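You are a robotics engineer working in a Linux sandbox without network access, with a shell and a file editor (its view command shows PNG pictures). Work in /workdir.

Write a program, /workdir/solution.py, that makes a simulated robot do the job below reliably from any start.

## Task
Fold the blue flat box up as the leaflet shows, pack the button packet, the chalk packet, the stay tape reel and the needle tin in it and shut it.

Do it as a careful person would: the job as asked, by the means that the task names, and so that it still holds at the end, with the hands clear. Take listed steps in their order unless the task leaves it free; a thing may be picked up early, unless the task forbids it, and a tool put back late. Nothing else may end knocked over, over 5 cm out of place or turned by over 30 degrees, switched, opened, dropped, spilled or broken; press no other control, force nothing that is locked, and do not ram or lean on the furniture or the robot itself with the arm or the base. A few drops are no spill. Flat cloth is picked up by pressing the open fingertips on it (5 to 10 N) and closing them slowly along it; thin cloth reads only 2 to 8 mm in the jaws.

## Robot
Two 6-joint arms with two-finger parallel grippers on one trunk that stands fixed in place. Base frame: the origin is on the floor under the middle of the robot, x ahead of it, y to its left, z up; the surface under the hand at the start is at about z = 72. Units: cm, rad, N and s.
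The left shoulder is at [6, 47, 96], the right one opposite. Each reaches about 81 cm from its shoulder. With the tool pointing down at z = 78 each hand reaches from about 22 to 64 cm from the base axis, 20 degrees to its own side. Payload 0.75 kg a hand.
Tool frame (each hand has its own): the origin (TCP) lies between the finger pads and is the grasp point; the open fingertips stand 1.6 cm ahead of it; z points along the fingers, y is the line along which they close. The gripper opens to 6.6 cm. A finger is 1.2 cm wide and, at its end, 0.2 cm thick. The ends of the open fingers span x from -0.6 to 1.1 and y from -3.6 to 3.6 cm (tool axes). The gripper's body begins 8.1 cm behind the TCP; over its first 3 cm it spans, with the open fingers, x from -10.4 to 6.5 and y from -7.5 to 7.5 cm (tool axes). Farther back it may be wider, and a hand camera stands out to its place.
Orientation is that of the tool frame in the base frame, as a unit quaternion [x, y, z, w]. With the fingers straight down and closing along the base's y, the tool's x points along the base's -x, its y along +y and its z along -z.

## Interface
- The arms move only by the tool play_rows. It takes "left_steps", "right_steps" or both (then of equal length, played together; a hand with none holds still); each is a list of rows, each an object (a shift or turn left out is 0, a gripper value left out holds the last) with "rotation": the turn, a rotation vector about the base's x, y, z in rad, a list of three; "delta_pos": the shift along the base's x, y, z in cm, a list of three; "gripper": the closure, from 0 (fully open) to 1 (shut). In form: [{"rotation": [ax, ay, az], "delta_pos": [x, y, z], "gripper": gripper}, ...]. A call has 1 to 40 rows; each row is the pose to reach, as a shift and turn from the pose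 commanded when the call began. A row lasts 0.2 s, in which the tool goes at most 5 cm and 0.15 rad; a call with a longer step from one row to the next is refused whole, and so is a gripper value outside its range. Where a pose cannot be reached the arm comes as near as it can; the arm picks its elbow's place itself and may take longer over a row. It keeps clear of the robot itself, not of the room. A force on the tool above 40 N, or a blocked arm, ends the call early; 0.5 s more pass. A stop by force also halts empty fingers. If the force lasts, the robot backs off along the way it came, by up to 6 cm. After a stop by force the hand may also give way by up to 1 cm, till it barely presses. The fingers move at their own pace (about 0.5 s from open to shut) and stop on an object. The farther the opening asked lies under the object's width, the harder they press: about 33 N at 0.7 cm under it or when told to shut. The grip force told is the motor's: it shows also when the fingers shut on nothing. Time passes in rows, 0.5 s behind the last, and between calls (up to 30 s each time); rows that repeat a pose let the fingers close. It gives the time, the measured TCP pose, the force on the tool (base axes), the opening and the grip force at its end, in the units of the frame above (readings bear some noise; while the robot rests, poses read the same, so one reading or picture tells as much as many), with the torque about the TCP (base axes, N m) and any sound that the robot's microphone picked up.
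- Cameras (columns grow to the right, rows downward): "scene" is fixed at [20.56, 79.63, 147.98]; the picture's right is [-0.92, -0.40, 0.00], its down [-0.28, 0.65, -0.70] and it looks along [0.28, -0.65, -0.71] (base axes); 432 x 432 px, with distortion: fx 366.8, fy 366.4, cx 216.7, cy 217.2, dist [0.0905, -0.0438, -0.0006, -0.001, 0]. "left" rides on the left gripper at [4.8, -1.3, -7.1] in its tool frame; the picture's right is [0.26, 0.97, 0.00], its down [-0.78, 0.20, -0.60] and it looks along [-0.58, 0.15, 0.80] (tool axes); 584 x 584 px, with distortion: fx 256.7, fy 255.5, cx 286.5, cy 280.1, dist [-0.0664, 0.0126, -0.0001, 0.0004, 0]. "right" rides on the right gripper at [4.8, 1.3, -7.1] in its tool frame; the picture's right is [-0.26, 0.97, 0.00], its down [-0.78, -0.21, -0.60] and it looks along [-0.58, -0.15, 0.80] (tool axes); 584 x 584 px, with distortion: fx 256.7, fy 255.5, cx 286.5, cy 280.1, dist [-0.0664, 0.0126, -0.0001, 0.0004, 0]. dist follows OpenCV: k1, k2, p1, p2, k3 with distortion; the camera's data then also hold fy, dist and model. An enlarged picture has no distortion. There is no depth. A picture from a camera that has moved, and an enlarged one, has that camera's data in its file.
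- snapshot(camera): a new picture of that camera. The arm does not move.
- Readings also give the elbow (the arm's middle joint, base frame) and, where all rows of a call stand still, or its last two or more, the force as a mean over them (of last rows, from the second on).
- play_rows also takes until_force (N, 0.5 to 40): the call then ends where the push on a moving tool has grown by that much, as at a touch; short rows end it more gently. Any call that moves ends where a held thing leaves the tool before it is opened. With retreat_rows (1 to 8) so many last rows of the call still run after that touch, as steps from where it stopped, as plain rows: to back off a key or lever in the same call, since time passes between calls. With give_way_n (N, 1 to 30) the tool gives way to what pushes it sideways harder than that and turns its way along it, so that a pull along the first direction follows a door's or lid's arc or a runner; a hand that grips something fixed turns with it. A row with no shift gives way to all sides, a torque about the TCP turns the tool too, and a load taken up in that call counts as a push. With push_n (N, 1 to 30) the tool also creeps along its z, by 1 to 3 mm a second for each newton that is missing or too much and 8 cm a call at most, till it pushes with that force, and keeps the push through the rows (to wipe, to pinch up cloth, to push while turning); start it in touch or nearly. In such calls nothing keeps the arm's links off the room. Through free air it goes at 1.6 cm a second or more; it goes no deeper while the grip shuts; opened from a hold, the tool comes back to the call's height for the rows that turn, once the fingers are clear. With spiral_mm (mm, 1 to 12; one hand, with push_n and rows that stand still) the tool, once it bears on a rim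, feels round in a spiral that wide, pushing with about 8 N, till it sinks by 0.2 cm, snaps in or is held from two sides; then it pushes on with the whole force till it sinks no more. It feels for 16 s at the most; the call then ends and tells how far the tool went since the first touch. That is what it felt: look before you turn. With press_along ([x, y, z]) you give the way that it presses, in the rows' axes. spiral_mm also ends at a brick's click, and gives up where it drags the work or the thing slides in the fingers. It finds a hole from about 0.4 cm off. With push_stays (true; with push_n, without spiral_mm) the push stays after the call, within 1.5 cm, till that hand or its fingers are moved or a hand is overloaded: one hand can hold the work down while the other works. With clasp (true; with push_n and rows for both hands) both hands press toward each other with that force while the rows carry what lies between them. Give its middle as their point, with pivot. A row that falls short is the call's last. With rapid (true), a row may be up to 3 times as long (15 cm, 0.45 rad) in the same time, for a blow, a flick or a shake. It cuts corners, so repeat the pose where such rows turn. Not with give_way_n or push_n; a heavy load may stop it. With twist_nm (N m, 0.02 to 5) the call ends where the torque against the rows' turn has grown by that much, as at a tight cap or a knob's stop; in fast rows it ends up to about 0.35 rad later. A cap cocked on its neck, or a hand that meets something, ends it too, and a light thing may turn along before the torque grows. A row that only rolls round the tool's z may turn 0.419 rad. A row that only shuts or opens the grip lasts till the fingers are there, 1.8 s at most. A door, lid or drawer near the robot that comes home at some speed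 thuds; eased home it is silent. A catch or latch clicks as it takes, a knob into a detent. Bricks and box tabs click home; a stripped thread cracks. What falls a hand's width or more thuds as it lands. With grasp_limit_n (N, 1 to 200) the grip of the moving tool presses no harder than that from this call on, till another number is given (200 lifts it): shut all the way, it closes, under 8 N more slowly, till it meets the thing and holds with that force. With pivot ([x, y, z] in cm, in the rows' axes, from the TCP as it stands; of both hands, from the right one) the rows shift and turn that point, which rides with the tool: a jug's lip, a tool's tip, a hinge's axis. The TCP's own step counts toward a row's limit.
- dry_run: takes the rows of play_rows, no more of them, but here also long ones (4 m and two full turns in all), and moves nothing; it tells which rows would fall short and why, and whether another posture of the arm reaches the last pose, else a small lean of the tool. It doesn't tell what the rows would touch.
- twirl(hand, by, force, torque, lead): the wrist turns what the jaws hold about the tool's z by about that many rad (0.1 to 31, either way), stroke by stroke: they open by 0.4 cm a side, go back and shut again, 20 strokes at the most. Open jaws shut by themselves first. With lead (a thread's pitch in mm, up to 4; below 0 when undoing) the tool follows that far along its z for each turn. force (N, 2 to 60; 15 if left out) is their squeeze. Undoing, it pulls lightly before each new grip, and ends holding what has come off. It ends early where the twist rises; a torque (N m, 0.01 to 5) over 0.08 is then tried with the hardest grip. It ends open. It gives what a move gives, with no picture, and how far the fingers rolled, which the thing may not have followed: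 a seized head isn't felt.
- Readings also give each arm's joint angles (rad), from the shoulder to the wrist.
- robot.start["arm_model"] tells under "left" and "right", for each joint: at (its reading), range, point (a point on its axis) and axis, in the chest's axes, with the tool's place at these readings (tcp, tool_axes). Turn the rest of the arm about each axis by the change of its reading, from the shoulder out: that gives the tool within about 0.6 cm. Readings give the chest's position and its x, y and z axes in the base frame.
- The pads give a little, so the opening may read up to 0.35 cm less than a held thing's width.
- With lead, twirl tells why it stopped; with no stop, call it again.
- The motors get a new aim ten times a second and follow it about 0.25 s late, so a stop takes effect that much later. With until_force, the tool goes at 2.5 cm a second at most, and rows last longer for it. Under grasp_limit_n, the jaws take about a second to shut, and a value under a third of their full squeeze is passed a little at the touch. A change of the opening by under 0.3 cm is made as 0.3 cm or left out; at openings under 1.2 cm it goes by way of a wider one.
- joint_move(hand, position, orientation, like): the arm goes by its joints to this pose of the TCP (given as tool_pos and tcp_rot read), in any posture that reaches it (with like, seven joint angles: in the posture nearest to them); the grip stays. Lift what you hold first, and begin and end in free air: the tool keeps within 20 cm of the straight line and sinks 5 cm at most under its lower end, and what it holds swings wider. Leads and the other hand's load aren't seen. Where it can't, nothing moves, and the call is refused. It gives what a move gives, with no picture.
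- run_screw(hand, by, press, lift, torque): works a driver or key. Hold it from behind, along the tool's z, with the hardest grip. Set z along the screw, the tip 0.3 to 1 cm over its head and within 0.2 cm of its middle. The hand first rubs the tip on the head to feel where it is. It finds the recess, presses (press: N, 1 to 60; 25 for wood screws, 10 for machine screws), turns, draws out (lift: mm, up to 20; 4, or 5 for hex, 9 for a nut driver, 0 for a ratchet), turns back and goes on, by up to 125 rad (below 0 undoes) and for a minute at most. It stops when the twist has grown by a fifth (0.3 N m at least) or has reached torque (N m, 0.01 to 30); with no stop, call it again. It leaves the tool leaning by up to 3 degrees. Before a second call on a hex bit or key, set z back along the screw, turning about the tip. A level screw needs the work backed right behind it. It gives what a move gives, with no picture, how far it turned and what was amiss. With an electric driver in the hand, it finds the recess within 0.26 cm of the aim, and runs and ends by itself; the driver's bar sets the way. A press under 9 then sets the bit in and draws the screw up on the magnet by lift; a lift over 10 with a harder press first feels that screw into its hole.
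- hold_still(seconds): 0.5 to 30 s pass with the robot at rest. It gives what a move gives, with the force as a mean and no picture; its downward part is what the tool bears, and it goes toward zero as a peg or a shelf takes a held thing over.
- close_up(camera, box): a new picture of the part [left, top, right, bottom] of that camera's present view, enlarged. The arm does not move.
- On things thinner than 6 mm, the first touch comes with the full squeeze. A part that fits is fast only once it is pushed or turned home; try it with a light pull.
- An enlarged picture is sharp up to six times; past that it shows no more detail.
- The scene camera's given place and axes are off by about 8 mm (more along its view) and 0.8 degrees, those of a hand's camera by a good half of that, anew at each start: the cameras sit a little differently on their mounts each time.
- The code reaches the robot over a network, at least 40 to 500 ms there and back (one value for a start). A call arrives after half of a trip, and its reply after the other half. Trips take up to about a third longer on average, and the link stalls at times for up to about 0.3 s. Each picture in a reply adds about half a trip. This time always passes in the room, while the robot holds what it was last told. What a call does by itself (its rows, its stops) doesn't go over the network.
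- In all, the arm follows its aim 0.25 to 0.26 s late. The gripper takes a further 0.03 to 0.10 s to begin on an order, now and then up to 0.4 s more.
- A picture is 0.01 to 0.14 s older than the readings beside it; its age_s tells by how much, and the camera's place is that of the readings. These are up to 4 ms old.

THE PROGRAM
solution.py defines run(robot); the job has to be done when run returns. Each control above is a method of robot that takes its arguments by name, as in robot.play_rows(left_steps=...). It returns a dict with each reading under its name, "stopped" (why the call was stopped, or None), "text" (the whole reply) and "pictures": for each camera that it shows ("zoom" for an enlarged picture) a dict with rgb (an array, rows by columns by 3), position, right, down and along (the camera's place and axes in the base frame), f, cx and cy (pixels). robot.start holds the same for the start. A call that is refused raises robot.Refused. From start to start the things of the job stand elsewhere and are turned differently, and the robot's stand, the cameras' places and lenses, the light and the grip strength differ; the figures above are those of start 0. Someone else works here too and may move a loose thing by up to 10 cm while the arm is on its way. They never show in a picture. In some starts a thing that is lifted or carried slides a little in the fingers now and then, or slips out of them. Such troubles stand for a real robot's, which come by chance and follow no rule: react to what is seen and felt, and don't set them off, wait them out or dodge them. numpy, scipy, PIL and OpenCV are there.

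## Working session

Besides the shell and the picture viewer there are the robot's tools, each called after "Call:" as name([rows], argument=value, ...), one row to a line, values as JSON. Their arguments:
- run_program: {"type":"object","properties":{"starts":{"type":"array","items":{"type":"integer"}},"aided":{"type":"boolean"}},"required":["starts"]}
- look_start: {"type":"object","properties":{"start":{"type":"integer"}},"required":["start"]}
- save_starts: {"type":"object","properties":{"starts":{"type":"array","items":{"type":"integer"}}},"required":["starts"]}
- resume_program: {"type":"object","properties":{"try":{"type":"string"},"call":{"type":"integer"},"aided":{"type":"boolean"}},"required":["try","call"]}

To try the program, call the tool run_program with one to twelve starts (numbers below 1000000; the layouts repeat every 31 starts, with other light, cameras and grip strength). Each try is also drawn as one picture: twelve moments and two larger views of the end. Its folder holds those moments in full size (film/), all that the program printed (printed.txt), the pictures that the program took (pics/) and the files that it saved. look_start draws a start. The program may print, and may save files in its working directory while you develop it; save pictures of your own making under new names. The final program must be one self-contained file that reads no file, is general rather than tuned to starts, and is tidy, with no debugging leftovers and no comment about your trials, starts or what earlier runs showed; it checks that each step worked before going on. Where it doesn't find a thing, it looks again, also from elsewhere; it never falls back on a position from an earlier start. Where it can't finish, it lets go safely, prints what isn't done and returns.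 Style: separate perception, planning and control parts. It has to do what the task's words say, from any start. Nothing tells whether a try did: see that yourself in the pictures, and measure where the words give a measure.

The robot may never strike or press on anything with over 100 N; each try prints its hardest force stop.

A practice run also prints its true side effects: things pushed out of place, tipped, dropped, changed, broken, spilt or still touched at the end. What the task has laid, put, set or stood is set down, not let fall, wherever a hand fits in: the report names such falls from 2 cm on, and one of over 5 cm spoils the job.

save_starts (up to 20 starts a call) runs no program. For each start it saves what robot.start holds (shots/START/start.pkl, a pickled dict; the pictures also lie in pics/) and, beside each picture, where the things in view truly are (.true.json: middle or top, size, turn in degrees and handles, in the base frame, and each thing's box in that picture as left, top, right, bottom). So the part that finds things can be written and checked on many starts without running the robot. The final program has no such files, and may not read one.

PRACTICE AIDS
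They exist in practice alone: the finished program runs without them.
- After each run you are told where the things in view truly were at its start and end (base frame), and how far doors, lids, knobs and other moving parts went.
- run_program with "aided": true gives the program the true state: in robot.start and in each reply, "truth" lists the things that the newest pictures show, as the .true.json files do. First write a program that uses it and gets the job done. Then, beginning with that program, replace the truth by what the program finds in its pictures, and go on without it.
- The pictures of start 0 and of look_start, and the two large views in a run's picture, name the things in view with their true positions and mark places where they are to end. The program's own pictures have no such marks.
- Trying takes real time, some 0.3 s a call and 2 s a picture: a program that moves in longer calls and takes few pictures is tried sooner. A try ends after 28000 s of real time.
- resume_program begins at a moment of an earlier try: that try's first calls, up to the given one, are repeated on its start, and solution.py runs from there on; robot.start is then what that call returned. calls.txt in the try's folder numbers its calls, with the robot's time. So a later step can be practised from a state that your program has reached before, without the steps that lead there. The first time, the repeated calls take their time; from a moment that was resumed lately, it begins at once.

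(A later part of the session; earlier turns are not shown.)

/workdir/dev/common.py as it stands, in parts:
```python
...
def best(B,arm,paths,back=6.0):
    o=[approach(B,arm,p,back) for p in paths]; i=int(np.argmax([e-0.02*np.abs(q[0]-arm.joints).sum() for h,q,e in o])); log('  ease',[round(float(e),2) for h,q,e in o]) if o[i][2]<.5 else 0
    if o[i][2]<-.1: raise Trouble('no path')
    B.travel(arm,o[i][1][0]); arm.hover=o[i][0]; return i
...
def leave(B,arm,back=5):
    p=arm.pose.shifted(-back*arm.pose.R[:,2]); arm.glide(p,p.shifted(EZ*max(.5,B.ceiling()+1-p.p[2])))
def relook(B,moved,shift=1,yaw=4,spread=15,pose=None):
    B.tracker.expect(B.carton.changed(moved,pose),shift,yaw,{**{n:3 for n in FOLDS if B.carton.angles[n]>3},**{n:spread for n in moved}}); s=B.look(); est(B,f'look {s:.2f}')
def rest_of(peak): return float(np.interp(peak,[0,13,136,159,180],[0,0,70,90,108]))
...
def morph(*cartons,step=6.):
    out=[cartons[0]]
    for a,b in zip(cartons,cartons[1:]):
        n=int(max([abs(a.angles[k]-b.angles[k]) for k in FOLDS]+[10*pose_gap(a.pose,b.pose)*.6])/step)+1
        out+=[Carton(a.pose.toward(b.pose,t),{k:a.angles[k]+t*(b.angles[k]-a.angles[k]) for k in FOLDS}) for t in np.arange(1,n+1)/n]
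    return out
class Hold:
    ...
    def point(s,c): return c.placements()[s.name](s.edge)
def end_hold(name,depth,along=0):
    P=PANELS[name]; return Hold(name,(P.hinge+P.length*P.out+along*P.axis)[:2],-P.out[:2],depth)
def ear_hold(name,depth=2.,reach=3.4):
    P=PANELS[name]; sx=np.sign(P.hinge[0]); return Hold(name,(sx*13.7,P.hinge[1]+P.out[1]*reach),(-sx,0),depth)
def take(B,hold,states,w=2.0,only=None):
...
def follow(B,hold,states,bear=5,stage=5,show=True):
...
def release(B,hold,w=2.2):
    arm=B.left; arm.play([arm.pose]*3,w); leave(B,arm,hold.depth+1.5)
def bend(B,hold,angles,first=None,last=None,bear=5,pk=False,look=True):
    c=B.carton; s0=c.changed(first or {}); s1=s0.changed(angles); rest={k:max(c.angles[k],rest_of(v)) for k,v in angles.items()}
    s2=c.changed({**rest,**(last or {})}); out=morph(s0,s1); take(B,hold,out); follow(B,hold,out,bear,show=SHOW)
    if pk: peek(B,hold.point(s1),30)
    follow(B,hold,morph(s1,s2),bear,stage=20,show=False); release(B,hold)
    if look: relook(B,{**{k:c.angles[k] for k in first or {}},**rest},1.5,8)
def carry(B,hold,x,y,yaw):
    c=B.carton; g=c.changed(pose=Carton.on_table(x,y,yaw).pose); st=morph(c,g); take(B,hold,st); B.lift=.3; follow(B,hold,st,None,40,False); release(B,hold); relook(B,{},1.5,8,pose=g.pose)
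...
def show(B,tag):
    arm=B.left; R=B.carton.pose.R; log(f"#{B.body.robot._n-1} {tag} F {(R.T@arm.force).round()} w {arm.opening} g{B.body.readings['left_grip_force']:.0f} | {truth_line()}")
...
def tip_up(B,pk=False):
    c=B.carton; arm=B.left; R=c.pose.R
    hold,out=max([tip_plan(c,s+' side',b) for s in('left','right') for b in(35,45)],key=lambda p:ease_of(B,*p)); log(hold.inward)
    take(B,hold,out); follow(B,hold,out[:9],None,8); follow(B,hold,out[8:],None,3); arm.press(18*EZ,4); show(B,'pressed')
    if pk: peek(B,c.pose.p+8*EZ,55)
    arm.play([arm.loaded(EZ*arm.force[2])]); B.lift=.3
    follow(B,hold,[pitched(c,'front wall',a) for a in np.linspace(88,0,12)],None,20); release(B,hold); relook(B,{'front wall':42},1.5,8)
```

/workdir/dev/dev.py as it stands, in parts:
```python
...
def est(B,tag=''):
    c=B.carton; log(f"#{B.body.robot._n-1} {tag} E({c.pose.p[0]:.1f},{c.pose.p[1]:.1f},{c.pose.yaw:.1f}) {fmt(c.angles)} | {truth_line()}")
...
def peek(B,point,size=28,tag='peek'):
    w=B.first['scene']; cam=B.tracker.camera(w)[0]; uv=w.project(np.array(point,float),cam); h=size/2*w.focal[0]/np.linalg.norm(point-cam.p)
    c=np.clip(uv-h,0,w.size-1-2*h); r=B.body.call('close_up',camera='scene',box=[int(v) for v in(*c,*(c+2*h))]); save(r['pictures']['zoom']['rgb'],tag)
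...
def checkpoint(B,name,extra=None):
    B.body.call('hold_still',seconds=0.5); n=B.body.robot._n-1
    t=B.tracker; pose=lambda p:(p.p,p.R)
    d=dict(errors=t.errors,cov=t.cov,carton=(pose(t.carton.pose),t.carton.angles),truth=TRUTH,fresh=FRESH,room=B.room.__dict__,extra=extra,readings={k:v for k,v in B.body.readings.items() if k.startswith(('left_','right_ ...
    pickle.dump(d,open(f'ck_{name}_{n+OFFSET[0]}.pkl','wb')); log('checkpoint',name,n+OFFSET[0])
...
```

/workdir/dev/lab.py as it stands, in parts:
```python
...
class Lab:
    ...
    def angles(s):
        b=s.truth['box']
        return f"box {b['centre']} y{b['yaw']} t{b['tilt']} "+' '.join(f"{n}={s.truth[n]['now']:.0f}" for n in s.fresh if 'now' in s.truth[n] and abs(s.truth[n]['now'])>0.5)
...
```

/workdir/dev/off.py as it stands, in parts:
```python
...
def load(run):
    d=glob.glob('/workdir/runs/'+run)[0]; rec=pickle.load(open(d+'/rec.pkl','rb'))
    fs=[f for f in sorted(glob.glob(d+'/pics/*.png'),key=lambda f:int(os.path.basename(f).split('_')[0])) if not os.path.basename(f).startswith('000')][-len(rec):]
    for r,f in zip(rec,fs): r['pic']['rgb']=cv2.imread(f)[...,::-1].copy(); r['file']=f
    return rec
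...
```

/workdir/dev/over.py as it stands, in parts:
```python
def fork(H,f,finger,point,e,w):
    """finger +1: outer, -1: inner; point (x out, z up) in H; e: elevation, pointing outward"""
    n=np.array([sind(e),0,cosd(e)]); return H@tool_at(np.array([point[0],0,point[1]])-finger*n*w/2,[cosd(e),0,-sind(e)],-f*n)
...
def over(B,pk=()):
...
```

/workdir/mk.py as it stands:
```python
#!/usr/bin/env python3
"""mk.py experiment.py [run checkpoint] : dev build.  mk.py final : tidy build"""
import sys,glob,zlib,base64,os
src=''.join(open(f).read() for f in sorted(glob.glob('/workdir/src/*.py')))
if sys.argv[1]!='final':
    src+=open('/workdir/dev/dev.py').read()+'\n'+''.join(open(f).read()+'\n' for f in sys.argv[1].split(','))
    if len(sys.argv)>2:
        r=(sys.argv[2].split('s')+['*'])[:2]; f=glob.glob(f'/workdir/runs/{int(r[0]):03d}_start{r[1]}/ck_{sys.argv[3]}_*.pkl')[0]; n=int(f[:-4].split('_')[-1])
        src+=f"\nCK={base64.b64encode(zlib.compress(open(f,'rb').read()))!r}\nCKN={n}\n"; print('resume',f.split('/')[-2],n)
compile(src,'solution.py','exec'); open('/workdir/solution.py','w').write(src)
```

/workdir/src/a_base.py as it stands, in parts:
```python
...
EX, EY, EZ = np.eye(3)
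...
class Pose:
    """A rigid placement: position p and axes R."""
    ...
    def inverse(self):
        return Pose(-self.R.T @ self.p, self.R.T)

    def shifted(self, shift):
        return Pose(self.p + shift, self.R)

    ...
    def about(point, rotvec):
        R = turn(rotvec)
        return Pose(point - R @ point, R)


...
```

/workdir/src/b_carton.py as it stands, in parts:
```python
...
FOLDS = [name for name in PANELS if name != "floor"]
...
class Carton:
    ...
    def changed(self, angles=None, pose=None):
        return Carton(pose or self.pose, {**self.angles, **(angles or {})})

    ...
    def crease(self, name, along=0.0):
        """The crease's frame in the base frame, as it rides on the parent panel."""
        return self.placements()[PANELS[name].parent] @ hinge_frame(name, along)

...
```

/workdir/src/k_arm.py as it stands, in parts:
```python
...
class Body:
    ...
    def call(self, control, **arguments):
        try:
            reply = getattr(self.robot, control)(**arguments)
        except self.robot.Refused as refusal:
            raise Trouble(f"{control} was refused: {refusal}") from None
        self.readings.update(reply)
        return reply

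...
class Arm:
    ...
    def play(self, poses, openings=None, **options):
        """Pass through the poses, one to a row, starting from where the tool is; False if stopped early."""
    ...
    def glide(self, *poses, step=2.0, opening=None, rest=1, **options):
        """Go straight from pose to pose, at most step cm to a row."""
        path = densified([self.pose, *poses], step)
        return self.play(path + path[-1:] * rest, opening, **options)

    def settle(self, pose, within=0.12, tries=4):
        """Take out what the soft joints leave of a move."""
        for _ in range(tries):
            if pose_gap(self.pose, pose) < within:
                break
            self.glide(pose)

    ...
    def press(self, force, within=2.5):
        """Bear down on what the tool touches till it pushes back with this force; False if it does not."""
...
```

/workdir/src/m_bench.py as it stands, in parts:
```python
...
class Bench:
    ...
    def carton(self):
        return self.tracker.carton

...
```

```bash
cd /workdir && ./sheet.py v_
```

```text
#0 begin E(39.5,31.8,-98.8) LS=69 RS=71 | T(39.3,31.9,-99) LS=68 RS=71
TAKE LS f-1 w 0.2 F [-1.  0.  4.]
#8 135 F [-2. -4.  8.] w 0.2 g23 | T(39.2,32.0,-99) LS=135 RS=71
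aim 141 tool 141.3 tip [-0.96  0.07  1.13]
#12   10 F [0. 2. 9.] w 0.2 g23 | T(39.2,32.0,-99) LS=140 LFE=-7 LBE=-8 RS=71
aim 145 tool 144.4 tip [-0.83  0.22  1.12]
#13   15 F [-1. -2. 14.] w 0.24 g23 | T(39.1,32.1,-99) LS=140 LFE=-11 LBE=-11 RS=71
   ! 14 play_rows stopped in row 2 (left hand): the force on the tool passed its limit at 40 N (the readings are from after the stop); the commanded pose is now the measured one []
aim 149 tool 144.9 tip [-1.57  0.84  1.26]
#20   20 F [ 1.  3. 19.] w 0.24 g23 | T(38.9,31.4,-95) LS=140 LFE=-12 LBE=-12 RS=71
   ! 21 play_rows stopped in row 3 (left hand): the force on the tool passed its limit at 46 N (the readings are from after the stop); the commanded pose is now the measured one []
aim 153 tool 146.0 tip [-2.02  1.36  1.53]
#25   22 F [ 2. -1. 20.] w 0.28 g23 | T(38.6,31.1,-93 tilt 1) LS=139 LFE=-10 LBE=-10 RS=71
aim 153 tool 154.0 tip [-2.    0.09  3.77]
#29   28 F [-1.  2. 29.] w 0.32 g23 | T(39.2,31.2,-97 tilt 9) FW=2 BW=2 LS=138 LFE=-9 LBE=-9 RS=71
#35 look 0.86 E(38.7,31.5,-100.8) LS=84 LBE=-10 RS=72 | T(38.5,31.5,-101) LS=83 RS=71
TAKE RS f1 w 0.2 F [ 2. -4.  6.]
#42 135 F [ 1. -0.  2.] w 0.2 g23 | T(38.1,31.6,-101) LS=83 RS=134
aim 141 tool 141.4 tip [-1.21 -0.4   1.18]
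#45   10 F [ 1. -1.  9.] w 0.22 g23 | T(37.9,31.6,-102) LS=83 RS=139 RFE=-6 RBE=-6
aim 146 tool 146.7 tip [-1.11 -0.93  1.78]
#48   18 F [-1. -2. 18.] w 0.26 g23 | T(37.6,31.5,-103 tilt 2) LS=83 RS=139 RFE=-10 RBE=-10
   ! 49 play_rows stopped in row 2 (left hand): the force on the tool passed its limit at 44 N (the readings are from after the stop); the commanded pose is now the measured one []
aim 151 tool 144.9 tip [-1.34 -1.42  1.2 ]
#52   25 F [-2.  0. 24.] w 0.28 g23 | T(37.4,31.8,-105) LS=83 RS=139 RFE=-10 RBE=-10
#58 look 0.81 E(37.8,30.9,-102.6) LS=84 LBE=-10 RS=82 RFE=-2 RBE=-10 | T(37.6,31.0,-103) LS=83 RS=82
checkpoint upright 202
end #59 clock 274.4 real 122

/workdir/runs/043_start19 2
```

View /workdir/tmp/s.png

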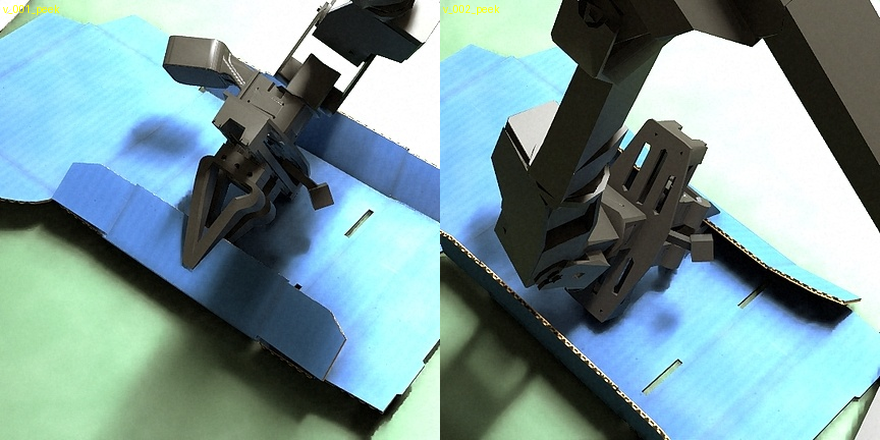

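```bash
cd /workdir && cat > dev/x.py <<'E'
def test(B,name,cycles,dwell):
    arm=B.left; hold=end_hold(name,3.2); c=B.carton; s1=c.changed({name:135}); out=morph(c,s1)
    take(B,hold,out); follow(B,hold,out,5,stage=8,show=False); show(B,'135')
    if dwell: B.body.call('hold_still',seconds=dwell)
    for k in range(cycles):
        s=morph(s1,c.changed({name:85}),s1,step=7); follow(B,hold,s,5,stage=40,show=False); show(B,'cycle')
    follow(B,hold,morph(s1,c.changed({name:80})),5,stage=20,show=False); release(B,hold); show(B,'rest')
    relook(B,{name:75},1.5,8)
def experiment(B):
    est(B,'begin')
    test(B,'left side',0,0); test(B,'left side',0,20)
    test(B,'right side',3,0)
    checkpoint(B,'upright')
E
./mk.py dev/common.py,dev/over.py,dev/x.py 32 sides
```

```text
resume 032_start19 143
```

Call:
resume_program(try="032_start19", call=143, aided=true)

```text
start 19: the program ran to its end; ended at 294 s after 42 calls; force stops 0; side effects: none; picture: runs/044_start19/film.png
truly, at the start (base frame, cm): blue flat box middle [36.4, 19.9, 72.1], turned -59.0 degrees; button packet middle [41.5, -10.7, 73.6], turned -169.0 degrees; blue flat box inside top [36.5, 20.0, 72.3], turned -59.0 degrees; chalk packet middle [34.7, -20.9, 73.6], turned -169.0 degrees; stay tape reel middle [33.0, -12.4, 73.6], turned -169.0 degrees; needle tin middle [43.2, -19.2, 73.6], turned -169.0 degrees; blue flat box right side middle [42.2, 10.0, 72.1], turned to 0.0 degrees (shut 90.0, open 0.0); blue flat box front wall middle [28.0, 14.9, 72.1], turned to -0.0 degrees (shut 90.0, open 0.0); blue flat box back wall middle [44.8, 24.9, 72.1], turned to -0.0 degrees (shut 90.0, open 0.0); blue flat box right back ear middle [50.6, 15.0, 72.1], turned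 to 0.0 degrees (shut 90.0, open 0.0); blue flat box right front ear middle [33.6, 4.9, 72.1], turned to -0.0 degrees (shut 90.0, open 0.0); blue flat box wall top middle [25.6, 13.5, 72.1], turned to -0.0 degrees (shut 90.0, open 0.0); blue flat box left side middle [30.5, 29.8, 72.1], turned to 0.0 degrees (shut 90.0, open 0.0); blue flat box inner wall middle [23.4, 12.2, 72.1], turned to 0.0 degrees (shut 90.0, open 0.0); blue flat box left back ear middle [38.9, 34.7, 72.1], turned to 0.0 degrees (shut 90.0, open 0.0); blue flat box left front ear middle [21.9, 24.7, 72.1], turned to -0.0 degrees (shut 90.0, open 0.0)
truly, at the end (base frame, cm): blue flat box middle [38.0, 31.9, 72.2], turned -100.0 degrees; button packet middle [41.5, -10.7, 73.6], turned -169.0 degrees; blue flat box inside top [38.1, 31.8, 72.3], turned -100.0 degrees; chalk packet middle [34.7, -20.9, 73.6], turned -169.0 degrees; stay tape reel middle [33.0, -12.4, 73.6], turned -169.0 degrees; needle tin middle [43.2, -19.2, 73.6], turned -169.0 degrees; blue flat box right front ear middle [26.4, 24.0, 74.4], turned to -1.3 degrees (shut 90.0, open 0.0); blue flat box front wall middle [28.3, 33.6, 72.2], turned to 0.1 degrees (shut 90.0, open 0.0); blue flat box wall top middle [25.7, 34.0, 72.2], turned to -0.0 degrees (shut 90.0, open 0.0); blue flat box inner wall middle [23.1, 34.5, 72.2], turned to -0.0 degrees (shut 90.0, open 0.0); blue flat box right side middle [36.2, 22.3, 74.4], turned to 76.3 degrees (shut 90.0, open 0.0); blue flat box left front ear middle [29.8, 43.1, 74.4], turned to -1.2 degrees (shut 90.0, open 0.0); blue flat box left side middle [39.6, 41.3, 74.5], turned to 79.3 degrees (shut 90.0, open 0.0); blue flat box right back ear middle [45.8, 20.5, 74.4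], turned to -1.3 degrees (shut 90.0, open 0.0); blue flat box back wall middle [47.6, 30.1, 72.2], turned to 0.0 degrees (shut 90.0, open 0.0); blue flat box left back ear middle [49.2, 39.6, 74.4], turned to -1.3 degrees (shut 90.0, open 0.0)
truly, parts that move: blue flat box right side turns from 90 (shut) to 0 (open) degrees: 0 at the start, 0 to 136 on the way, 76.3 at the end; blue flat box front wall turns from 90 (shut) to 0 (open) degrees: -0 at the start, -0 to 0.1 on the way, 0.1 at the end; blue flat box back wall turns from 90 (shut) to 0 (open) degrees: -0 at the start, -0 to 0.1 on the way, 0 at the end; blue flat box right back ear turns from 90 (shut) to 0 (open) degrees: 0 at the start, -1.6 to 0 on the way, -1.3 at the end; blue flat box right front ear turns from 90 (shut) to 0 (open) degrees: -0 at the start, -1.6 to -0 on the way, -1.3 at the end; blue flat box wall top turns from 90 (shut) to 0 (open) degrees: -0 at the start, -0 to -0 on the way, -0 at the end; blue flat box left side turns from 90 (shut) to 0 (open) degrees: 0 at the start, 0 to 135 on the way, 79.3 at the end; blue flat box inner wall turns from 90 (shut) to 0 (open) degrees: 0 at the start, 0 to 0 on the way, -0 at the end
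```

```bash
cd /workdir && ./sheet.py v_
```

```text
#0 begin E(39.5,31.8,-98.8) LS=69 RS=71 | T(39.3,31.9,-99) LS=68 RS=71
TAKE LS f-1 w 0.2 F [ 2. -0.  2.]
#8 135 F [-2. -4.  7.] w 0.2 g23 | T(38.5,32.2,-99) LS=135 RS=71
#11 rest F [ 2. -0. -3.] w 2.2 g0 | T(39.0,31.6,-100) LS=73 RS=71
#13 look 0.84 E(39.3,31.6,-99.6) LS=73 RS=72 | T(39.0,31.6,-100) LS=73 RS=71
TAKE LS f-1 w 0.2 F [0. 1. 4.]
#20 135 F [-1. -3.  7.] w 0.2 g23 | T(38.9,31.5,-100) LS=134 RS=71
#24 rest F [-0. -2. -3.] w 2.2 g0 | T(38.9,31.3,-100) LS=80 RS=71
#26 look 0.75 E(39.2,31.2,-99.9) LS=75 RS=72 | T(38.9,31.3,-100) LS=80 RS=71
TAKE RS f1 w 0.2 F [-2. -2. 13.]
#33 135 F [-2. -1. 16.] w 0.2 g23 | T(39.0,31.2,-100) LS=80 RS=136 RFE=-2 RBE=-2
#34 cycle F [-3.  3. 11.] w 0.2 g23 | T(39.0,31.1,-100) LS=80 RS=135
#35 cycle F [-3.  2.  9.] w 0.2 g22 | T(38.1,31.0,-101) LS=79 RS=134
#36 cycle F [-0. -1.  4.] w 0.2 g23 | T(37.9,31.0,-101) LS=79 RS=134
#39 rest F [ 0. -1. -3.] w 2.2 g0 | T(38.0,31.9,-100) LS=79 RS=76
#41 look 0.79 E(38.2,31.8,-100.1) LS=79 RS=76 | T(38.0,31.9,-100) LS=79 RS=76
checkpoint upright 185
end #42 clock 294.2 real 155

/workdir/runs/044_start19 0
```

```bash
cd /workdir && python3 - <<'E'
s=open('dev/common.py').read()
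s=s.replace("def bend(B,hold,angles,first=None,last=None,bear=5,pk=False,look=True):","def dwell(B,t):\n    while t>0: B.body.call('hold_still',seconds=min(t,30)); t-=30\ndef bend(B,hold,angles,first=None,last=None,bear=5,pk=False,look=True,wait=0):")
s=s.replace("rest={k:max(c.angles[k],rest_of(v)) for k,v in angles.items()}","rest={k:max(c.angles[k],rest_of(v)*(1.17 if wait else 1)) for k,v in angles.items()}")
s=s.replace("    if pk: peek(B,hold.point(s1),30)\n","    if pk: peek(B,hold.point(s1),30)\n    if wait: show(B,'peak'); dwell(B,wait)\n")
open('dev/common.py','w').write(s)
E
cat > dev/x.py <<'E'
def experiment(B):
    est(B,'begin')
    bend(B,end_hold('left side',3.2),{'left side':140},wait=60,bear=8)
    bend(B,end_hold('right side',3.2),{'right side':140},wait=30,bear=8)
    checkpoint(B,'upright')
    for n in('left front ear','left back ear','right front ear','right back ear'): bend(B,ear_hold(n),{n:155})
    checkpoint(B,'ears')
    carry(B,end_hold('left side',2.5),38,33,-62); checkpoint(B,'p3')
    tip_up(B); checkpoint(B,'pitched')
    carry(B,end_hold('left side',2.5),38,29,-22); checkpoint(B,'p4')
E
./mk.py dev/common.py,dev/over.py,dev/x.py 32 sides
```

```text
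resume 032_start19 143
```

Call:
resume_program(try="032_start19", call=143, aided=true)

```text
start 19: the program ran to its end; ended at 499 s after 138 calls; force stops 0; side effects: none; picture: runs/045_start19/film.png
truly, at the start (base frame, cm): blue flat box middle [36.4, 19.9, 72.1], turned -59.0 degrees; button packet middle [41.5, -10.7, 73.6], turned -169.0 degrees; blue flat box inside top [36.5, 20.0, 72.3], turned -59.0 degrees; chalk packet middle [34.7, -20.9, 73.6], turned -169.0 degrees; stay tape reel middle [33.0, -12.4, 73.6], turned -169.0 degrees; needle tin middle [43.2, -19.2, 73.6], turned -169.0 degrees; blue flat box right side middle [42.2, 10.0, 72.1], turned to 0.0 degrees (shut 90.0, open 0.0); blue flat box front wall middle [28.0, 14.9, 72.1], turned to -0.0 degrees (shut 90.0, open 0.0); blue flat box back wall middle [44.8, 24.9, 72.1], turned to -0.0 degrees (shut 90.0, open 0.0); blue flat box right back ear middle [50.6, 15.0, 72.1], turned to 0.0 degrees (shut 90.0, open 0.0); blue flat box right front ear middle [33.6, 4.9, 72.1], turned to -0.0 degrees (shut 90.0, open 0.0); blue flat box wall top middle [25.6, 13.5, 72.1], turned to -0.0 degrees (shut 90.0, open 0.0); blue flat box left side middle [30.5, 29.8, 72.1], turned to 0.0 degrees (shut 90.0, open 0.0); blue flat box inner wall middle [23.4, 12.2, 72.1], turned to 0.0 degrees (shut 90.0, open 0.0); blue flat box left back ear middle [38.9, 34.7, 72.1], turned to 0.0 degrees (shut 90.0, open 0.0); blue flat box left front ear middle [21.9, 24.7, 72.1], turned to -0.0 degrees (shut 90.0, open 0.0)
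truly, at the end (base frame, cm): blue flat box middle [37.7, 29.4, 72.2], turned -22.0 degrees; button packet middle [41.5, -10.7, 73.6], turned -169.0 degrees; blue flat box inside top [37.7, 29.5, 72.3], turned -22.0 degrees; chalk packet middle [34.7, -20.9, 73.6], turned -169.0 degrees; stay tape reel middle [33.0, -12.4, 73.6], turned -169.0 degrees; needle tin middle [43.2, -19.2, 73.6], turned -169.0 degrees; blue flat box left side middle [28.9, 33.0, 74.5], turned to 81.5 degrees (shut 90.0, open 0.0); blue flat box left front ear middle [28.5, 24.8, 74.9], turned to 77.6 degrees (shut 90.0, open 0.0); blue flat box left back ear middle [34.2, 39.2, 74.8], turned to 74.3 degrees (shut 90.0, open 0.0); blue flat box inner wall middle [33.0, 18.0, 78.0], turned to 1.3 degrees (shut 90.0, open 0.0); blue flat box wall top middle [33.4, 19.2, 75.6], turned to 18.5 degrees (shut 90.0, open 0.0); blue flat box front wall middle [34.2, 20.9, 73.8], turned to 42.6 degrees (shut 90.0, open 0.0); blue flat box back wall middle [41.4, 38.4, 72.2], turned to -0.0 degrees (shut 90.0, open 0.0); blue flat box right front ear middle [40.9, 19.6, 74.9], turned to 76.6 degrees (shut 90.0, open 0.0); blue flat box right back ear middle [47.2, 34.0, 74.9], turned to 71.3 degrees (shut 90.0, open 0.0); blue flat box left lid wing middle [35.3, 51.2, 72.2], turned to 1.3 degrees (shut 90.0, open 0.0)
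truly, parts that move: blue flat box right side turns from 90 (shut) to 0 (open) degrees: 0 at the start, 0 to 138.4 on the way, 80.5 at the end; blue flat box front wall turns from 90 (shut) to 0 (open) degrees: -0 at the start, -0 to 94.7 on the way, 42.6 at the end; blue flat box back wall turns from 90 (shut) to 0 (open) degrees: -0 at the start, -1.2 to 4.2 on the way, -0 at the end; blue flat box right back ear turns from 90 (shut) to 0 (open) degrees: 0 at the start, -5.7 to 139.6 on the way, 71.3 at the end; blue flat box right front ear turns from 90 (shut) to 0 (open) degrees: -0 at the start, -5.5 to 113.5 on the way, 76.6 at the end; blue flat box wall top turns from 90 (shut) to 0 (open) degrees: -0 at the start, -0 to 41.4 on the way, 18.5 at the end; blue flat box left side turns from 90 (shut) to 0 (open) degrees: 0 at the start, 0 to 139.4 on the way, 81.5 at the end; blue flat box inner wall turns from 90 (shut) to 0 (open) degrees: 0 at the start, 0 to 13.7 on the way, 1.3 at the end
```

```bash
cd /workdir && ./sheet.py v_
```

```text
#0 begin E(39.5,31.8,-98.8) LS=69 RS=71 | T(39.3,31.9,-99) LS=68 RS=71
TAKE LS f-1 w 0.2 F [5. 1. 5.]
#8 peak F [-1. -5.  9.] w 0.22 g23 | T(38.6,32.0,-99) LS=138 LFE=-3 LBE=-3 RS=71
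#15 look 0.87 E(39.2,31.8,-99.3) LS=83 RS=71 | T(38.9,31.8,-99) LS=83 RS=71
TAKE RS f1 w 0.2 F [ 2. -4.  5.]
#22 peak F [ 1. -3.  4.] w 0.22 g24 | T(38.6,32.0,-100) LS=83 RS=137 RFE=-3 RBE=-3
#28 look 0.87 E(39.0,31.9,-99.1) LS=83 RS=82 | T(38.8,31.9,-99) LS=83 RS=82
checkpoint upright 172
TAKE LFE f-1 w 0.2 F [3. 2. 6.]
#44 look 0.81 E(40.6,33.1,-91.2) LS=83 LFE=74 RS=83 | T(40.4,33.2,-91) LS=83 LFE=75 RS=82
  ease [-0.14, 0.47]
TAKE LBE f-1 w 0.2 F [-4.  1.  7.]
#60 look 0.79 E(39.3,34.8,-97.0) LS=86 LFE=74 LBE=75 RS=81 | T(39.1,34.9,-97) LS=84 LFE=75 LBE=75 RS=78
TAKE RFE f1 w 0.2 F [ 3. -4. 10.]
#76 look 0.74 E(43.3,27.0,-138.0) LS=83 LFE=74 LBE=75 RS=84 RFE=96 | T(43.0,27.0,-138) LS=84 LFE=75 LBE=74 RS=83 RFE=46
TAKE RBE f1 w 0.2 F [-1. -1.  8.]
#92 look 0.77 E(39.8,26.6,-125.9) LS=84 LFE=74 LBE=75 RS=83 RFE=96 RBE=71 | T(39.5,26.7,-126) LS=83 LFE=75 LBE=74 RS=83 RBE=72
checkpoint ears 236
TAKE LS f-1 w 0.2 F [-0.  2. 10.]
#104 look 0.59 E(37.8,32.2,-63.9) LS=85 LFE=75 LBE=75 RS=83 RFE=96 RBE=71 | T(37.6,32.1,-64) LS=84 LFE=75 LBE=74 RS=83 RFE=46 RBE=72
checkpoint p3 248
[-0.71 -0.71  0.  ]
TAKE RS f1 w 0.2 F [ 7. -2.  1.]
#112  aim  lift 0.1 F [ 5.  2. -2.] M [-0.12  0.03 -0.01] w 0.2 | T(33.4,29.8,-66 tilt 45) FW=2 LS=83 LFE=74 LBE=74 RS=81 RFE=46 RBE=72
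#113  aim FW=29 lift 0.1 F [ 1. -1.  3.] M [-0.27  0.13  0.04] w 0.2 | T(32.1,29.0,-65 tilt 65) FW=12 WT=10 IW=8 LS=83 LFE=74 LBE=74 RS=82 RFE=46 RBE=72
#114  aim FW=50 lift 0.1 F [ 2. -0.  4.] M [-0.32  0.07  0.07] w 0.22 | T(31.4,28.9,-66 tilt 75) FW=14 WT=41 IW=14 LS=83 LFE=74 LBE=74 RS=80 RFE=47 RBE=72
#115  aim FW=69 lift 0.1 F [-3.  1.  4.] M [ 0.03  0.21 -0.04] w 0.2 | T(33.0,30.0,-73 tilt 77) FW=50 WT=26 LS=79 LFE=78 LBE=74 RS=73 RFE=74 RBE=72
#116  aim FW=88 lift 0.1 F [-7. -2. 14.] M [0.12 0.25 0.11] w 0.22 | T(32.8,29.9,-73 tilt 83) FW=83 WT=20 LS=77 LFE=88 LBE=74 RS=71 RFE=87 RBE=72
#119 pressed F [ 1.  1. 15.] w 0.2 g23 | T(31.4,29.3,-73 tilt 95) FW=95 WT=18 LS=76 LFE=111 LBE=74 RS=73 RFE=106 RBE=72
#121  aim  lift 0.3 F [-4. -4.  3.] M [ 0.    0.1  -0.02] w 0.2 | T(37.9,32.5,-66 tilt 7) FW=43 WT=18 LS=76 LFE=74 LBE=74 RS=81 RFE=77 RBE=72
#125 look 0.67 E(38.2,32.4,-65.6) FW=50 LS=81 LFE=73 LBE=76 RS=82 RFE=96 RBE=71 | T(37.9,32.5,-66) LS=76 LFE=74 LBE=74 RS=81 RBE=71
checkpoint pitched 269
TAKE LS f-1 w 0.2 F [-2.  1.  3.]
#137 look 0.63 E(37.8,29.3,-22.6) FW=50 LS=82 LFE=72 LBE=75 RS=81 RFE=96 RBE=71 | T(37.7,29.4,-22) FW=43 WT=18 LS=82 LFE=78 LBE=74 RFE=77 RBE=71
checkpoint p4 281
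end #138 clock 499.4 real 500

/workdir/runs/045_start19 0
```

```bash
cd /workdir && cat >> dev/common.py <<'E'
def cheat(B,*names): B.tracker.carton=B.carton.changed({n:TRUTH[n]['now'] for n in names or FOLDS if n in TRUTH and 'now' in TRUTH[n]}); est(B,'cheat')
E
cat > dev/x.py <<'E'
def experiment(B):
    cheat(B); over(B,('pre',3,7,9)); checkpoint(B,'locked')
E
./mk.py dev/common.py,dev/over.py,dev/x.py 45 p4
```

```text
resume 045_start19 281
```

Call:
resume_program(try="045_start19", call=281, aided=true)

```text
start 19: the program ran to its end; ended at 550 s after 38 calls; force stops 0; side effects: none; picture: runs/046_start19/film.png
truly, at the start (base frame, cm): blue flat box middle [36.4, 19.9, 72.1], turned -59.0 degrees; button packet middle [41.5, -10.7, 73.6], turned -169.0 degrees; blue flat box inside top [36.5, 20.0, 72.3], turned -59.0 degrees; chalk packet middle [34.7, -20.9, 73.6], turned -169.0 degrees; stay tape reel middle [33.0, -12.4, 73.6], turned -169.0 degrees; needle tin middle [43.2, -19.2, 73.6], turned -169.0 degrees; blue flat box right side middle [42.2, 10.0, 72.1], turned to 0.0 degrees (shut 90.0, open 0.0); blue flat box front wall middle [28.0, 14.9, 72.1], turned to -0.0 degrees (shut 90.0, open 0.0); blue flat box back wall middle [44.8, 24.9, 72.1], turned to -0.0 degrees (shut 90.0, open 0.0); blue flat box right back ear middle [50.6, 15.0, 72.1], turned to 0.0 degrees (shut 90.0, open 0.0); blue flat box right front ear middle [33.6, 4.9, 72.1], turned to -0.0 degrees (shut 90.0, open 0.0); blue flat box wall top middle [25.6, 13.5, 72.1], turned to -0.0 degrees (shut 90.0, open 0.0); blue flat box left side middle [30.5, 29.8, 72.1], turned to 0.0 degrees (shut 90.0, open 0.0); blue flat box inner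 wall middle [23.4, 12.2, 72.1], turned to 0.0 degrees (shut 90.0, open 0.0); blue flat box left back ear middle [38.9, 34.7, 72.1], turned to 0.0 degrees (shut 90.0, open 0.0); blue flat box left front ear middle [21.9, 24.7, 72.1], turned to -0.0 degrees (shut 90.0, open 0.0)
truly, at the end (base frame, cm): blue flat box middle [37.4, 28.8, 72.2], turned -23.0 degrees; button packet middle [41.5, -10.7, 73.6], turned -169.0 degrees; blue flat box inside top [37.5, 29.0, 72.3], turned -23.0 degrees; chalk packet middle [34.7, -20.9, 73.6], turned -169.0 degrees; stay tape reel middle [33.0, -12.4, 73.6], turned -169.0 degrees; needle tin middle [43.2, -19.2, 73.6], turned -169.0 degrees; blue flat box left back ear middle [34.3, 38.6, 74.6], turned to 74.1 degrees (shut 90.0, open 0.0); blue flat box left side middle [28.9, 32.4, 74.5], turned to 88.4 degrees (shut 90.0, open 0.0); blue flat box right back ear middle [46.7, 33.5, 74.6], turned to 71.1 degrees (shut 90.0, open 0.0); blue flat box wall top middle [34.6, 22.3, 77.0], turned to 70.4 degrees (shut 90.0, open 0.0); blue flat box back wall middle [41.2, 37.8, 72.2], turned to -0.0 degrees (shut 90.0, open 0.0); blue flat box inner wall middle [34.8, 22.8, 74.8], turned to 104.5 degrees (shut 90.0, open 0.0); blue flat box right side middle [45.9, 25.2, 74.5], turned to 88.6 degrees (shut 90.0, open 0.0); blue flat box front wall middle [34.5, 22.0, 74.5], turned to 89.4 degrees (shut 90.0, open 0.0); blue flat box left front ear middle [28.8, 24.8, 74.6], turned to 89.6 degrees (shut 90.0, open 0.0); blue flat box lid middle [44.8, 46.3, 72.1], turned to 0.0 degrees (shut 90.0, open 0.0)
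truly, parts that move: blue flat box right side turns from 90 (shut) to 0 (open) degrees: 0 at the start, 0 to 138.4 on the way, 88.6 at the end; blue flat box front wall turns from 90 (shut) to 0 (open) degrees: -0 at the start, -0 to 94.7 on the way, 89.4 at the end; blue flat box back wall turns from 90 (shut) to 0 (open) degrees: -0 at the start, -1.2 to 4.2 on the way, -0 at the end; blue flat box right back ear turns from 90 (shut) to 0 (open) degrees: 0 at the start, -5.7 to 139.6 on the way, 71.1 at the end; blue flat box right front ear turns from 90 (shut) to 0 (open) degrees: -0 at the start, -5.5 to 113.5 on the way, 89.6 at the end; blue flat box wall top turns from 90 (shut) to 0 (open) degrees: -0 at the start, -0 to 95.8 on the way, 70.4 at the end; blue flat box left side turns from 90 (shut) to 0 (open) degrees: 0 at the start, 0 to 139.4 on the way, 88.4 at the end; blue flat box inner wall turns from 90 (shut) to 0 (open) degrees: 0 at the start, 0 to 104.6 on the way, 104.5 at the end
```

```bash
cd /workdir && ./sheet.py v_ -c 2
```

```text
#0 cheat E(37.8,29.3,-22.6) FW=43 WT=18 LS=82 LFE=78 LBE=74 RS=80 RFE=77 RBE=71 | T(37.7,29.4,-22) FW=43 WT=18 LS=82 LFE=78 LBE=74 RFE=77 RBE=71
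TAKE IW f1 w 0.2 F [ 2. -4.  2.]
#8  aim FW=89 WT=7 IW=7 lift 0.0 F [ 3. -1.  1.] M [ 0.06  0.15 -0.01] w 0.2 | T(38.3,31.8,-23) FW=51 WT=42 IW=10 LS=78 LFE=78 LBE=74 RS=75 RFE=76 RBE=71
#12  aim WT=14 IW=30 lift 0.0 F [-1.  2.  4.] M [ 0.16 -0.11  0.02] w 0.2 | T(38.2,31.9,-23) FW=49 WT=69 IW=12 LS=78 LFE=77 LBE=74 RS=75 RFE=75 RBE=71
#13  aim WT=20 IW=54 lift 0.0 F [-3.  1.  8.] M [0.08 0.07 0.01] w 0.2 | T(37.3,29.8,-22) FW=68 WT=78 IW=13 LS=78 LFE=96 LBE=74 RS=76 RFE=99 RBE=71
#15 pre F [-1. -0. 11.] w 0.22 g23 | T(37.1,29.8,-23) FW=70 WT=85 IW=12 LS=82 LFE=99 LBE=74 RS=82 RFE=101 RBE=71
d [-0.03 -0.22 -0.47]
#17 open aim [-3.25  5.39] tip [-3.11  5.03] F [-1. -1.  8.] w 1.72 g3 | T(36.9,29.8,-23) FW=70 WT=96 IW=11 LS=90 LFE=91 LBE=74 RS=90 RFE=88 RBE=71
#18 turn aim [-3.28  5.17] tip [-3.14  4.93] F [-1.  1.  7.] w 2.22 g3 | T(37.1,29.7,-23) FW=71 WT=94 IW=14 LS=90 LFE=91 LBE=74 RS=90 RFE=89 RBE=71
#19 turn aim [-3.29  5.06] tip [-3.22  4.93] F [-1.  1.  7.] w 2.16 g2 | T(37.2,29.7,-23) FW=71 WT=94 IW=14 LS=90 LFE=91 LBE=74 RS=90 RFE=89 RBE=71
#20 turn aim [-3.29  4.9 ] tip [-3.59  5.01] F [-1. -3.  6.] w 2.4 g0 | T(37.3,29.9,-22) FW=72 WT=96 IW=11 LS=90 LFE=91 LBE=74 RS=90 RFE=89 RBE=71
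#22 close aim [-3.29  4.9 ] tip [-3.91  4.93] F [-4. -5.  9.] w 0.0 g18 | T(37.6,30.2,-22) FW=73 WT=94 IW=13 LS=90 LFE=91 LBE=74 RS=90 RFE=89 RBE=71
#23 swap aim [-3.49  4.86] tip [-3.03  4.98] F [-0. -1.  5.] w 0.0 g19 | T(37.6,29.2,-23) FW=73 WT=94 IW=12 LS=90 LFE=90 LBE=74 RS=90 RFE=89 RBE=71
#24 wide aim [-3.49  4.86] tip [-3.52  4.77] F [-1.  0. 10.] w 2.58 g0 | T(37.4,29.8,-24) FW=74 WT=89 IW=20 LS=90 LFE=91 LBE=74 RS=90 RFE=89 RBE=71
#25 wide aim [-3.48  4.74] tip [-3.8   4.75] F [-2. -1.  7.] w 5.4 g0 | T(37.4,30.1,-23) FW=74 WT=88 IW=23 LS=90 LFE=90 LBE=74 RS=90 RFE=89 RBE=71
#27 down aim [-3.26  3.51] tip [-3.24  3.7 ] F [-3. -4. 14.] w 4.42 g0 | T(37.3,29.7,-23) FW=79 WT=55 IW=72 LS=90 LFE=90 LBE=74 RS=90 RFE=89 RBE=71
#28 down aim [-2.58  2.36] tip [-2.31  1.92] F [-0. -2.  4.] w 2.88 g2 | T(36.9,29.2,-24) FW=88 WT=84 IW=65 LS=89 LFE=89 LBE=74 RS=89 RFE=89 RBE=71
#30 down aim [-1.64  1.8 ] tip [-1.7   1.84] F [-3. -5.  5.] w 1.96 g6 | T(37.1,29.4,-23) FW=89 WT=90 IW=71 LS=89 LFE=90 LBE=74 RS=89 RFE=90 RBE=71
#31 squeeze F [-7.  3. 14.] w 1.84 g23 | T(37.2,29.3,-23) FW=89 WT=88 IW=74 LS=89 LFE=90 LBE=74 RS=89 RFE=90 RBE=71
#32 rock 96 F [-1.  3. 15.] w 1.96 g24 | T(37.5,28.6,-23) FW=90 WT=85 IW=78 LS=89 LFE=90 LBE=74 RS=89 RFE=90 RBE=71
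#33 rock 84 F [0. 0. 9.] w 1.12 g20 | T(37.4,28.8,-23) FW=90 WT=70 IW=105 LS=88 LFE=90 LBE=74 RS=89 RFE=90 RBE=71
#34 open F [ 3. -2. -2.] w 2.52 g0 | T(37.4,28.8,-23) FW=89 WT=70 IW=105 LS=88 LFE=90 LBE=74 RS=89 RFE=90 RBE=71
#37 look 0.90 E(37.6,28.7,-22.9) FW=88 WT=89 IW=88 LS=89 LFE=90 LBE=74 RS=89 RFE=90 RBE=71 | T(37.4,28.8,-23) FW=89 WT=70 IW=104 LS=88 LFE=90 LBE=74 RS=89 RFE=90 RBE=71
checkpoint locked 319
end #38 clock 549.8 real 101

/workdir/runs/046_start19 4
```

View /workdir/tmp/s.png

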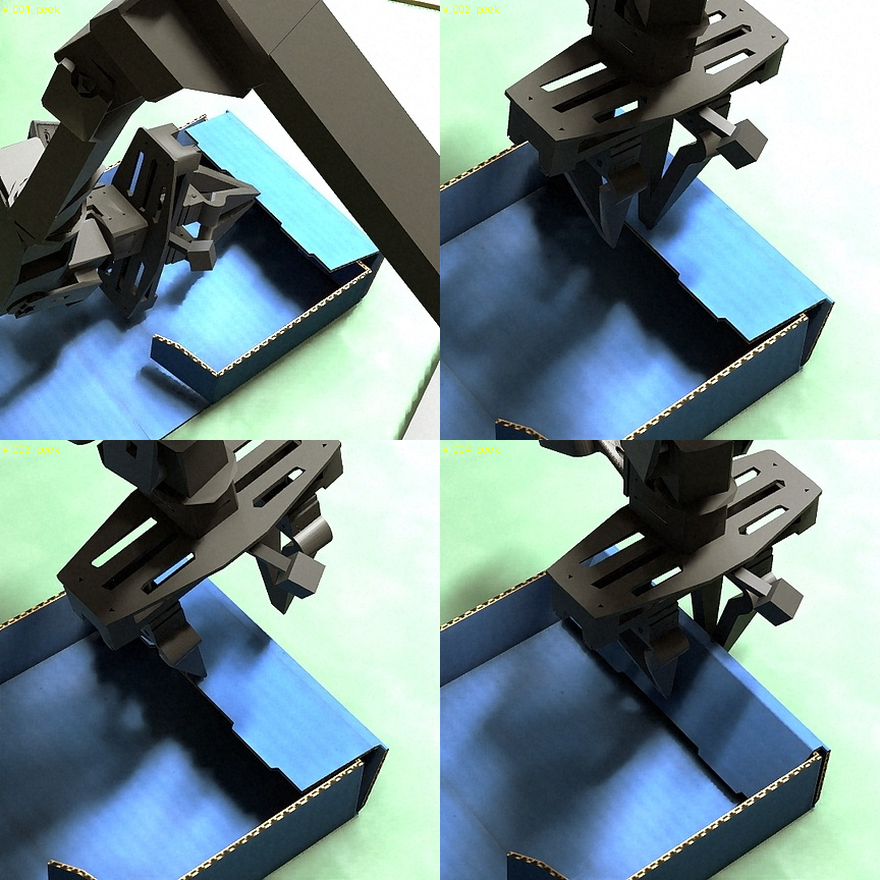

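```bash
cd /workdir && python3 -c "
import pickle
C=pickle.load(open('runs/046_start19/calls.pkl','rb'))
for i,(c,a,r) in enumerate(C[28:36]): print(i+28,c,[k for k in r if not k.startswith(('left','right','chest'))], [l for l in r['text'].split('\n') if not l.startswith(('left_','right_','chest'))])
"
```

```text
28 close_up ['stopped', 'text', '2.81 times; it has an f, cx and cy of its own'] ['2.81 times; it has an f, cx and cy of its own']
29 play_rows ['stopped', 'text', 'clock'] ['clock: 539.6', "left joints allow a turn about the tool's z of: [3.316, -2.793]"]
30 play_rows ['stopped', 'text', 'clock'] ['clock: 540.8', "left joints allow a turn about the tool's z of: [3.316, -2.793]"]
31 play_rows ['stopped', 'text', 'clock'] ['clock: 541.7', "left joints allow a turn about the tool's z of: [3.142, -2.967]"]
32 play_rows ['stopped', 'text', 'clock'] ['clock: 543.4', "left joints allow a turn about the tool's z of: [3.491, -2.618]"]
33 play_rows ['stopped', 'text', 'clock'] ['clock: 544.5', "left joints allow a turn about the tool's z of: [3.316, -2.793]"]
34 play_rows ['stopped', 'text', 'clock'] ['clock: 546.5', "left joints allow a turn about the tool's z of: [3.316, -2.793]"]
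35 joint_move ['stopped', 'text', 'clock'] ['clock: 548.2']
```

```bash
cd /workdir && cat > dev/x.py <<'E'
def experiment(B):
    arm=B.left; H=B.carton.crease('front wall'); I=H.inverse()
    P=lambda f,e=90:Pose.about(H([-.35,0,.8]),H.R[:,1]*np.radians(90-e))@fork(H,f,1,(.15,.8),90,1.0)
    f=(1,-1)[best(B,arm,[[P(f)] for f in(1,-1)],back=7)]
    pre=P(f).shifted(5*EZ); arm.glide(arm.hover,pre,opening=2.6); arm.settle(pre,.15,2); arm.glide(P(f),step=1); show(B,'down')
    arm.play([P(f)]*4,0); show(B,'squeeze')
    for e in(85,90,82,90,95,90):
        arm.play([P(f,e)]*2,0); show(B,f'rock {e}')
    arm.press(15*EZ,4); show(B,'press')
    arm.play([P(f)]*3,2.5); show(B,'open'); leave(B,arm,5); peek(B,H([-2,0,2]),24); relook(B,{'wall top':90,'inner wall':90},1.5,8,4); checkpoint(B,'locked')
E
./mk.py dev/common.py,dev/over.py,dev/x.py 46 locked
```

```text
resume 046_start19 319
```

Call:
resume_program(try="046_start19", call=319, aided=true)

```text
start 19: the program ran to its end; ended at 573 s after 22 calls; force stops 0; side effects: none; picture: runs/047_start19/film.png
truly, at the start (base frame, cm): blue flat box middle [36.4, 19.9, 72.1], turned -59.0 degrees; button packet middle [41.5, -10.7, 73.6], turned -169.0 degrees; blue flat box inside top [36.5, 20.0, 72.3], turned -59.0 degrees; chalk packet middle [34.7, -20.9, 73.6], turned -169.0 degrees; stay tape reel middle [33.0, -12.4, 73.6], turned -169.0 degrees; needle tin middle [43.2, -19.2, 73.6], turned -169.0 degrees; blue flat box right side middle [42.2, 10.0, 72.1], turned to 0.0 degrees (shut 90.0, open 0.0); blue flat box front wall middle [28.0, 14.9, 72.1], turned to -0.0 degrees (shut 90.0, open 0.0); blue flat box back wall middle [44.8, 24.9, 72.1], turned to -0.0 degrees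 (shut 90.0, open 0.0); blue flat box right back ear middle [50.6, 15.0, 72.1], turned to 0.0 degrees (shut 90.0, open 0.0); blue flat box right front ear middle [33.6, 4.9, 72.1], turned to -0.0 degrees (shut 90.0, open 0.0); blue flat box wall top middle [25.6, 13.5, 72.1], turned to -0.0 degrees (shut 90.0, open 0.0); blue flat box left side middle [30.5, 29.8, 72.1], turned to 0.0 degrees (shut 90.0, open 0.0); blue flat box inner wall middle [23.4, 12.2, 72.1], turned to 0.0 degrees (shut 90.0, open 0.0); blue flat box left back ear middle [38.9, 34.7, 72.1], turned to 0.0 degrees (shut 90.0, open 0.0); blue flat box left front ear middle [21.9, 24.7, 72.1], turned to -0.0 degrees (shut 90.0, open 0.0)
truly, at the end (base frame, cm): blue flat box middle [37.4, 29.4, 72.2], turned -23.0 degrees; button packet middle [41.5, -10.7, 73.6], turned -169.0 degrees; blue flat box inside top [37.5, 29.6, 72.3], turned -23.0 degrees; chalk packet middle [34.7, -20.9, 73.6], turned -169.0 degrees; stay tape reel middle [33.0, -12.4, 73.6], turned -169.0 degrees; needle tin middle [43.2, -19.2, 73.6], turned -169.0 degrees; blue flat box wall top middle [34.7, 22.9, 76.9], turned to 76.4 degrees (shut 90.0, open 0.0); blue flat box left side middle [28.9, 33.0, 74.5], turned to 88.6 degrees (shut 90.0, open 0.0); blue flat box left back ear middle [34.3, 39.2, 74.6], turned to 74.0 degrees (shut 90.0, open 0.0); blue flat box left front ear middle [28.9, 25.3, 74.6], turned to 89.6 degrees (shut 90.0, open 0.0); blue flat box inner wall middle [34.8, 23.2, 74.7], turned to 102.5 degrees (shut 90.0, open 0.0); blue flat box front wall middle [34.5, 22.5, 74.5], turned to 89.6 degrees (shut 90.0, open 0.0); blue flat box right back ear middle [46.7, 34.1, 74.6], turned to 71.0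 degrees (shut 90.0, open 0.0); blue flat box back wall middle [41.2, 38.4, 72.2], turned to -0.0 degrees (shut 90.0, open 0.0); blue flat box right side middle [45.9, 25.8, 74.5], turned to 88.6 degrees (shut 90.0, open 0.0); blue flat box lid middle [44.8, 46.9, 72.2], turned to 0.0 degrees (shut 90.0, open 0.0)
truly, parts that move: blue flat box right side turns from 90 (shut) to 0 (open) degrees: 0 at the start, 0 to 90.1 on the way, 88.6 at the end; blue flat box front wall turns from 90 (shut) to 0 (open) degrees: -0 at the start, -0 to 90.5 on the way, 89.6 at the end; blue flat box back wall turns from 90 (shut) to 0 (open) degrees: -0 at the start, -1.2 to -0 on the way, -0 at the end; blue flat box right back ear turns from 90 (shut) to 0 (open) degrees: 0 at the start, 0 to 71.3 on the way, 71 at the end; blue flat box right front ear turns from 90 (shut) to 0 (open) degrees: -0 at the start, -0 to 101.8 on the way, 89.6 at the end; blue flat box wall top turns from 90 (shut) to 0 (open) degrees: -0 at the start, -0 to 95.8 on the way, 76.4 at the end; blue flat box left side turns from 90 (shut) to 0 (open) degrees: 0 at the start, 0 to 90.2 on the way, 88.6 at the end; blue flat box inner wall turns from 90 (shut) to 0 (open) degrees: 0 at the start, 0 to 108.3 on the way, 102.5 at the end
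```

```bash
cd /workdir && ./sheet.py v_ -c 2
```

```text
#5 down F [-0. -1.  2.] w 2.52 g0 | T(37.4,28.8,-23) FW=89 WT=70 IW=104 LS=88 LFE=90 LBE=74 RS=89 RFE=90 RBE=71
#6 squeeze F [-2. -1.  7.] w 0.84 g23 | T(37.4,28.6,-23) FW=90 WT=72 IW=108 LS=88 LFE=90 LBE=74 RS=88 RFE=90 RBE=71
#7 rock 85 F [-4.  3.  2.] w 0.84 g23 | T(37.7,29.1,-23 tilt 5) FW=90 WT=72 IW=108 LS=88 LFE=90 LBE=74 RS=88 RFE=90 RBE=71
#8 rock 90 F [2. 1. 6.] w 0.84 g23 | T(37.9,28.4,-24) FW=90 WT=72 IW=108 LS=88 LFE=90 LBE=74 RS=88 RFE=90 RBE=71
#9 rock 82 F [-3.  1.  1.] w 0.84 g23 | T(37.5,28.9,-23 tilt 7) FW=90 WT=72 IW=108 LS=88 LFE=90 LBE=74 RS=88 RFE=90 RBE=71
#10 rock 90 F [ 2. -1.  3.] w 0.84 g24 | T(37.7,28.2,-24) FW=90 WT=73 IW=107 LS=88 LFE=90 LBE=74 RS=88 RFE=90 RBE=71
#11 rock 95 F [ 3. -3.  2.] w 0.88 g23 | T(37.7,28.3,-24) FW=90 WT=76 IW=105 LS=89 LFE=90 LBE=74 RS=89 RFE=90 RBE=71
#12 rock 90 F [-3.  1. -1.] w 0.84 g23 | T(37.4,29.4,-23) FW=90 WT=76 IW=105 LS=89 LFE=90 LBE=74 RS=89 RFE=90 RBE=71
#16 press F [-2. -3. 13.] w 0.84 g23 | T(37.5,29.3,-22) FW=90 WT=76 IW=104 LS=89 LFE=90 LBE=74 RS=89 RFE=90 RBE=71
#17 open F [-4.  2.  7.] w 2.52 g0 | T(37.5,29.3,-23) FW=90 WT=76 IW=103 LS=89 LFE=90 LBE=74 RS=89 RFE=90 RBE=71
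#21 look 0.73 E(37.6,29.3,-22.8) FW=87 WT=92 IW=90 LS=90 LFE=94 LBE=75 RS=88 RFE=90 RBE=72 | T(37.4,29.4,-23) FW=90 WT=76 IW=102 LS=89 LFE=90 LBE=74 RS=89 RFE=90 RBE=71
checkpoint locked 341
end #22 clock 573.5 real 42

/workdir/runs/047_start19 1
```

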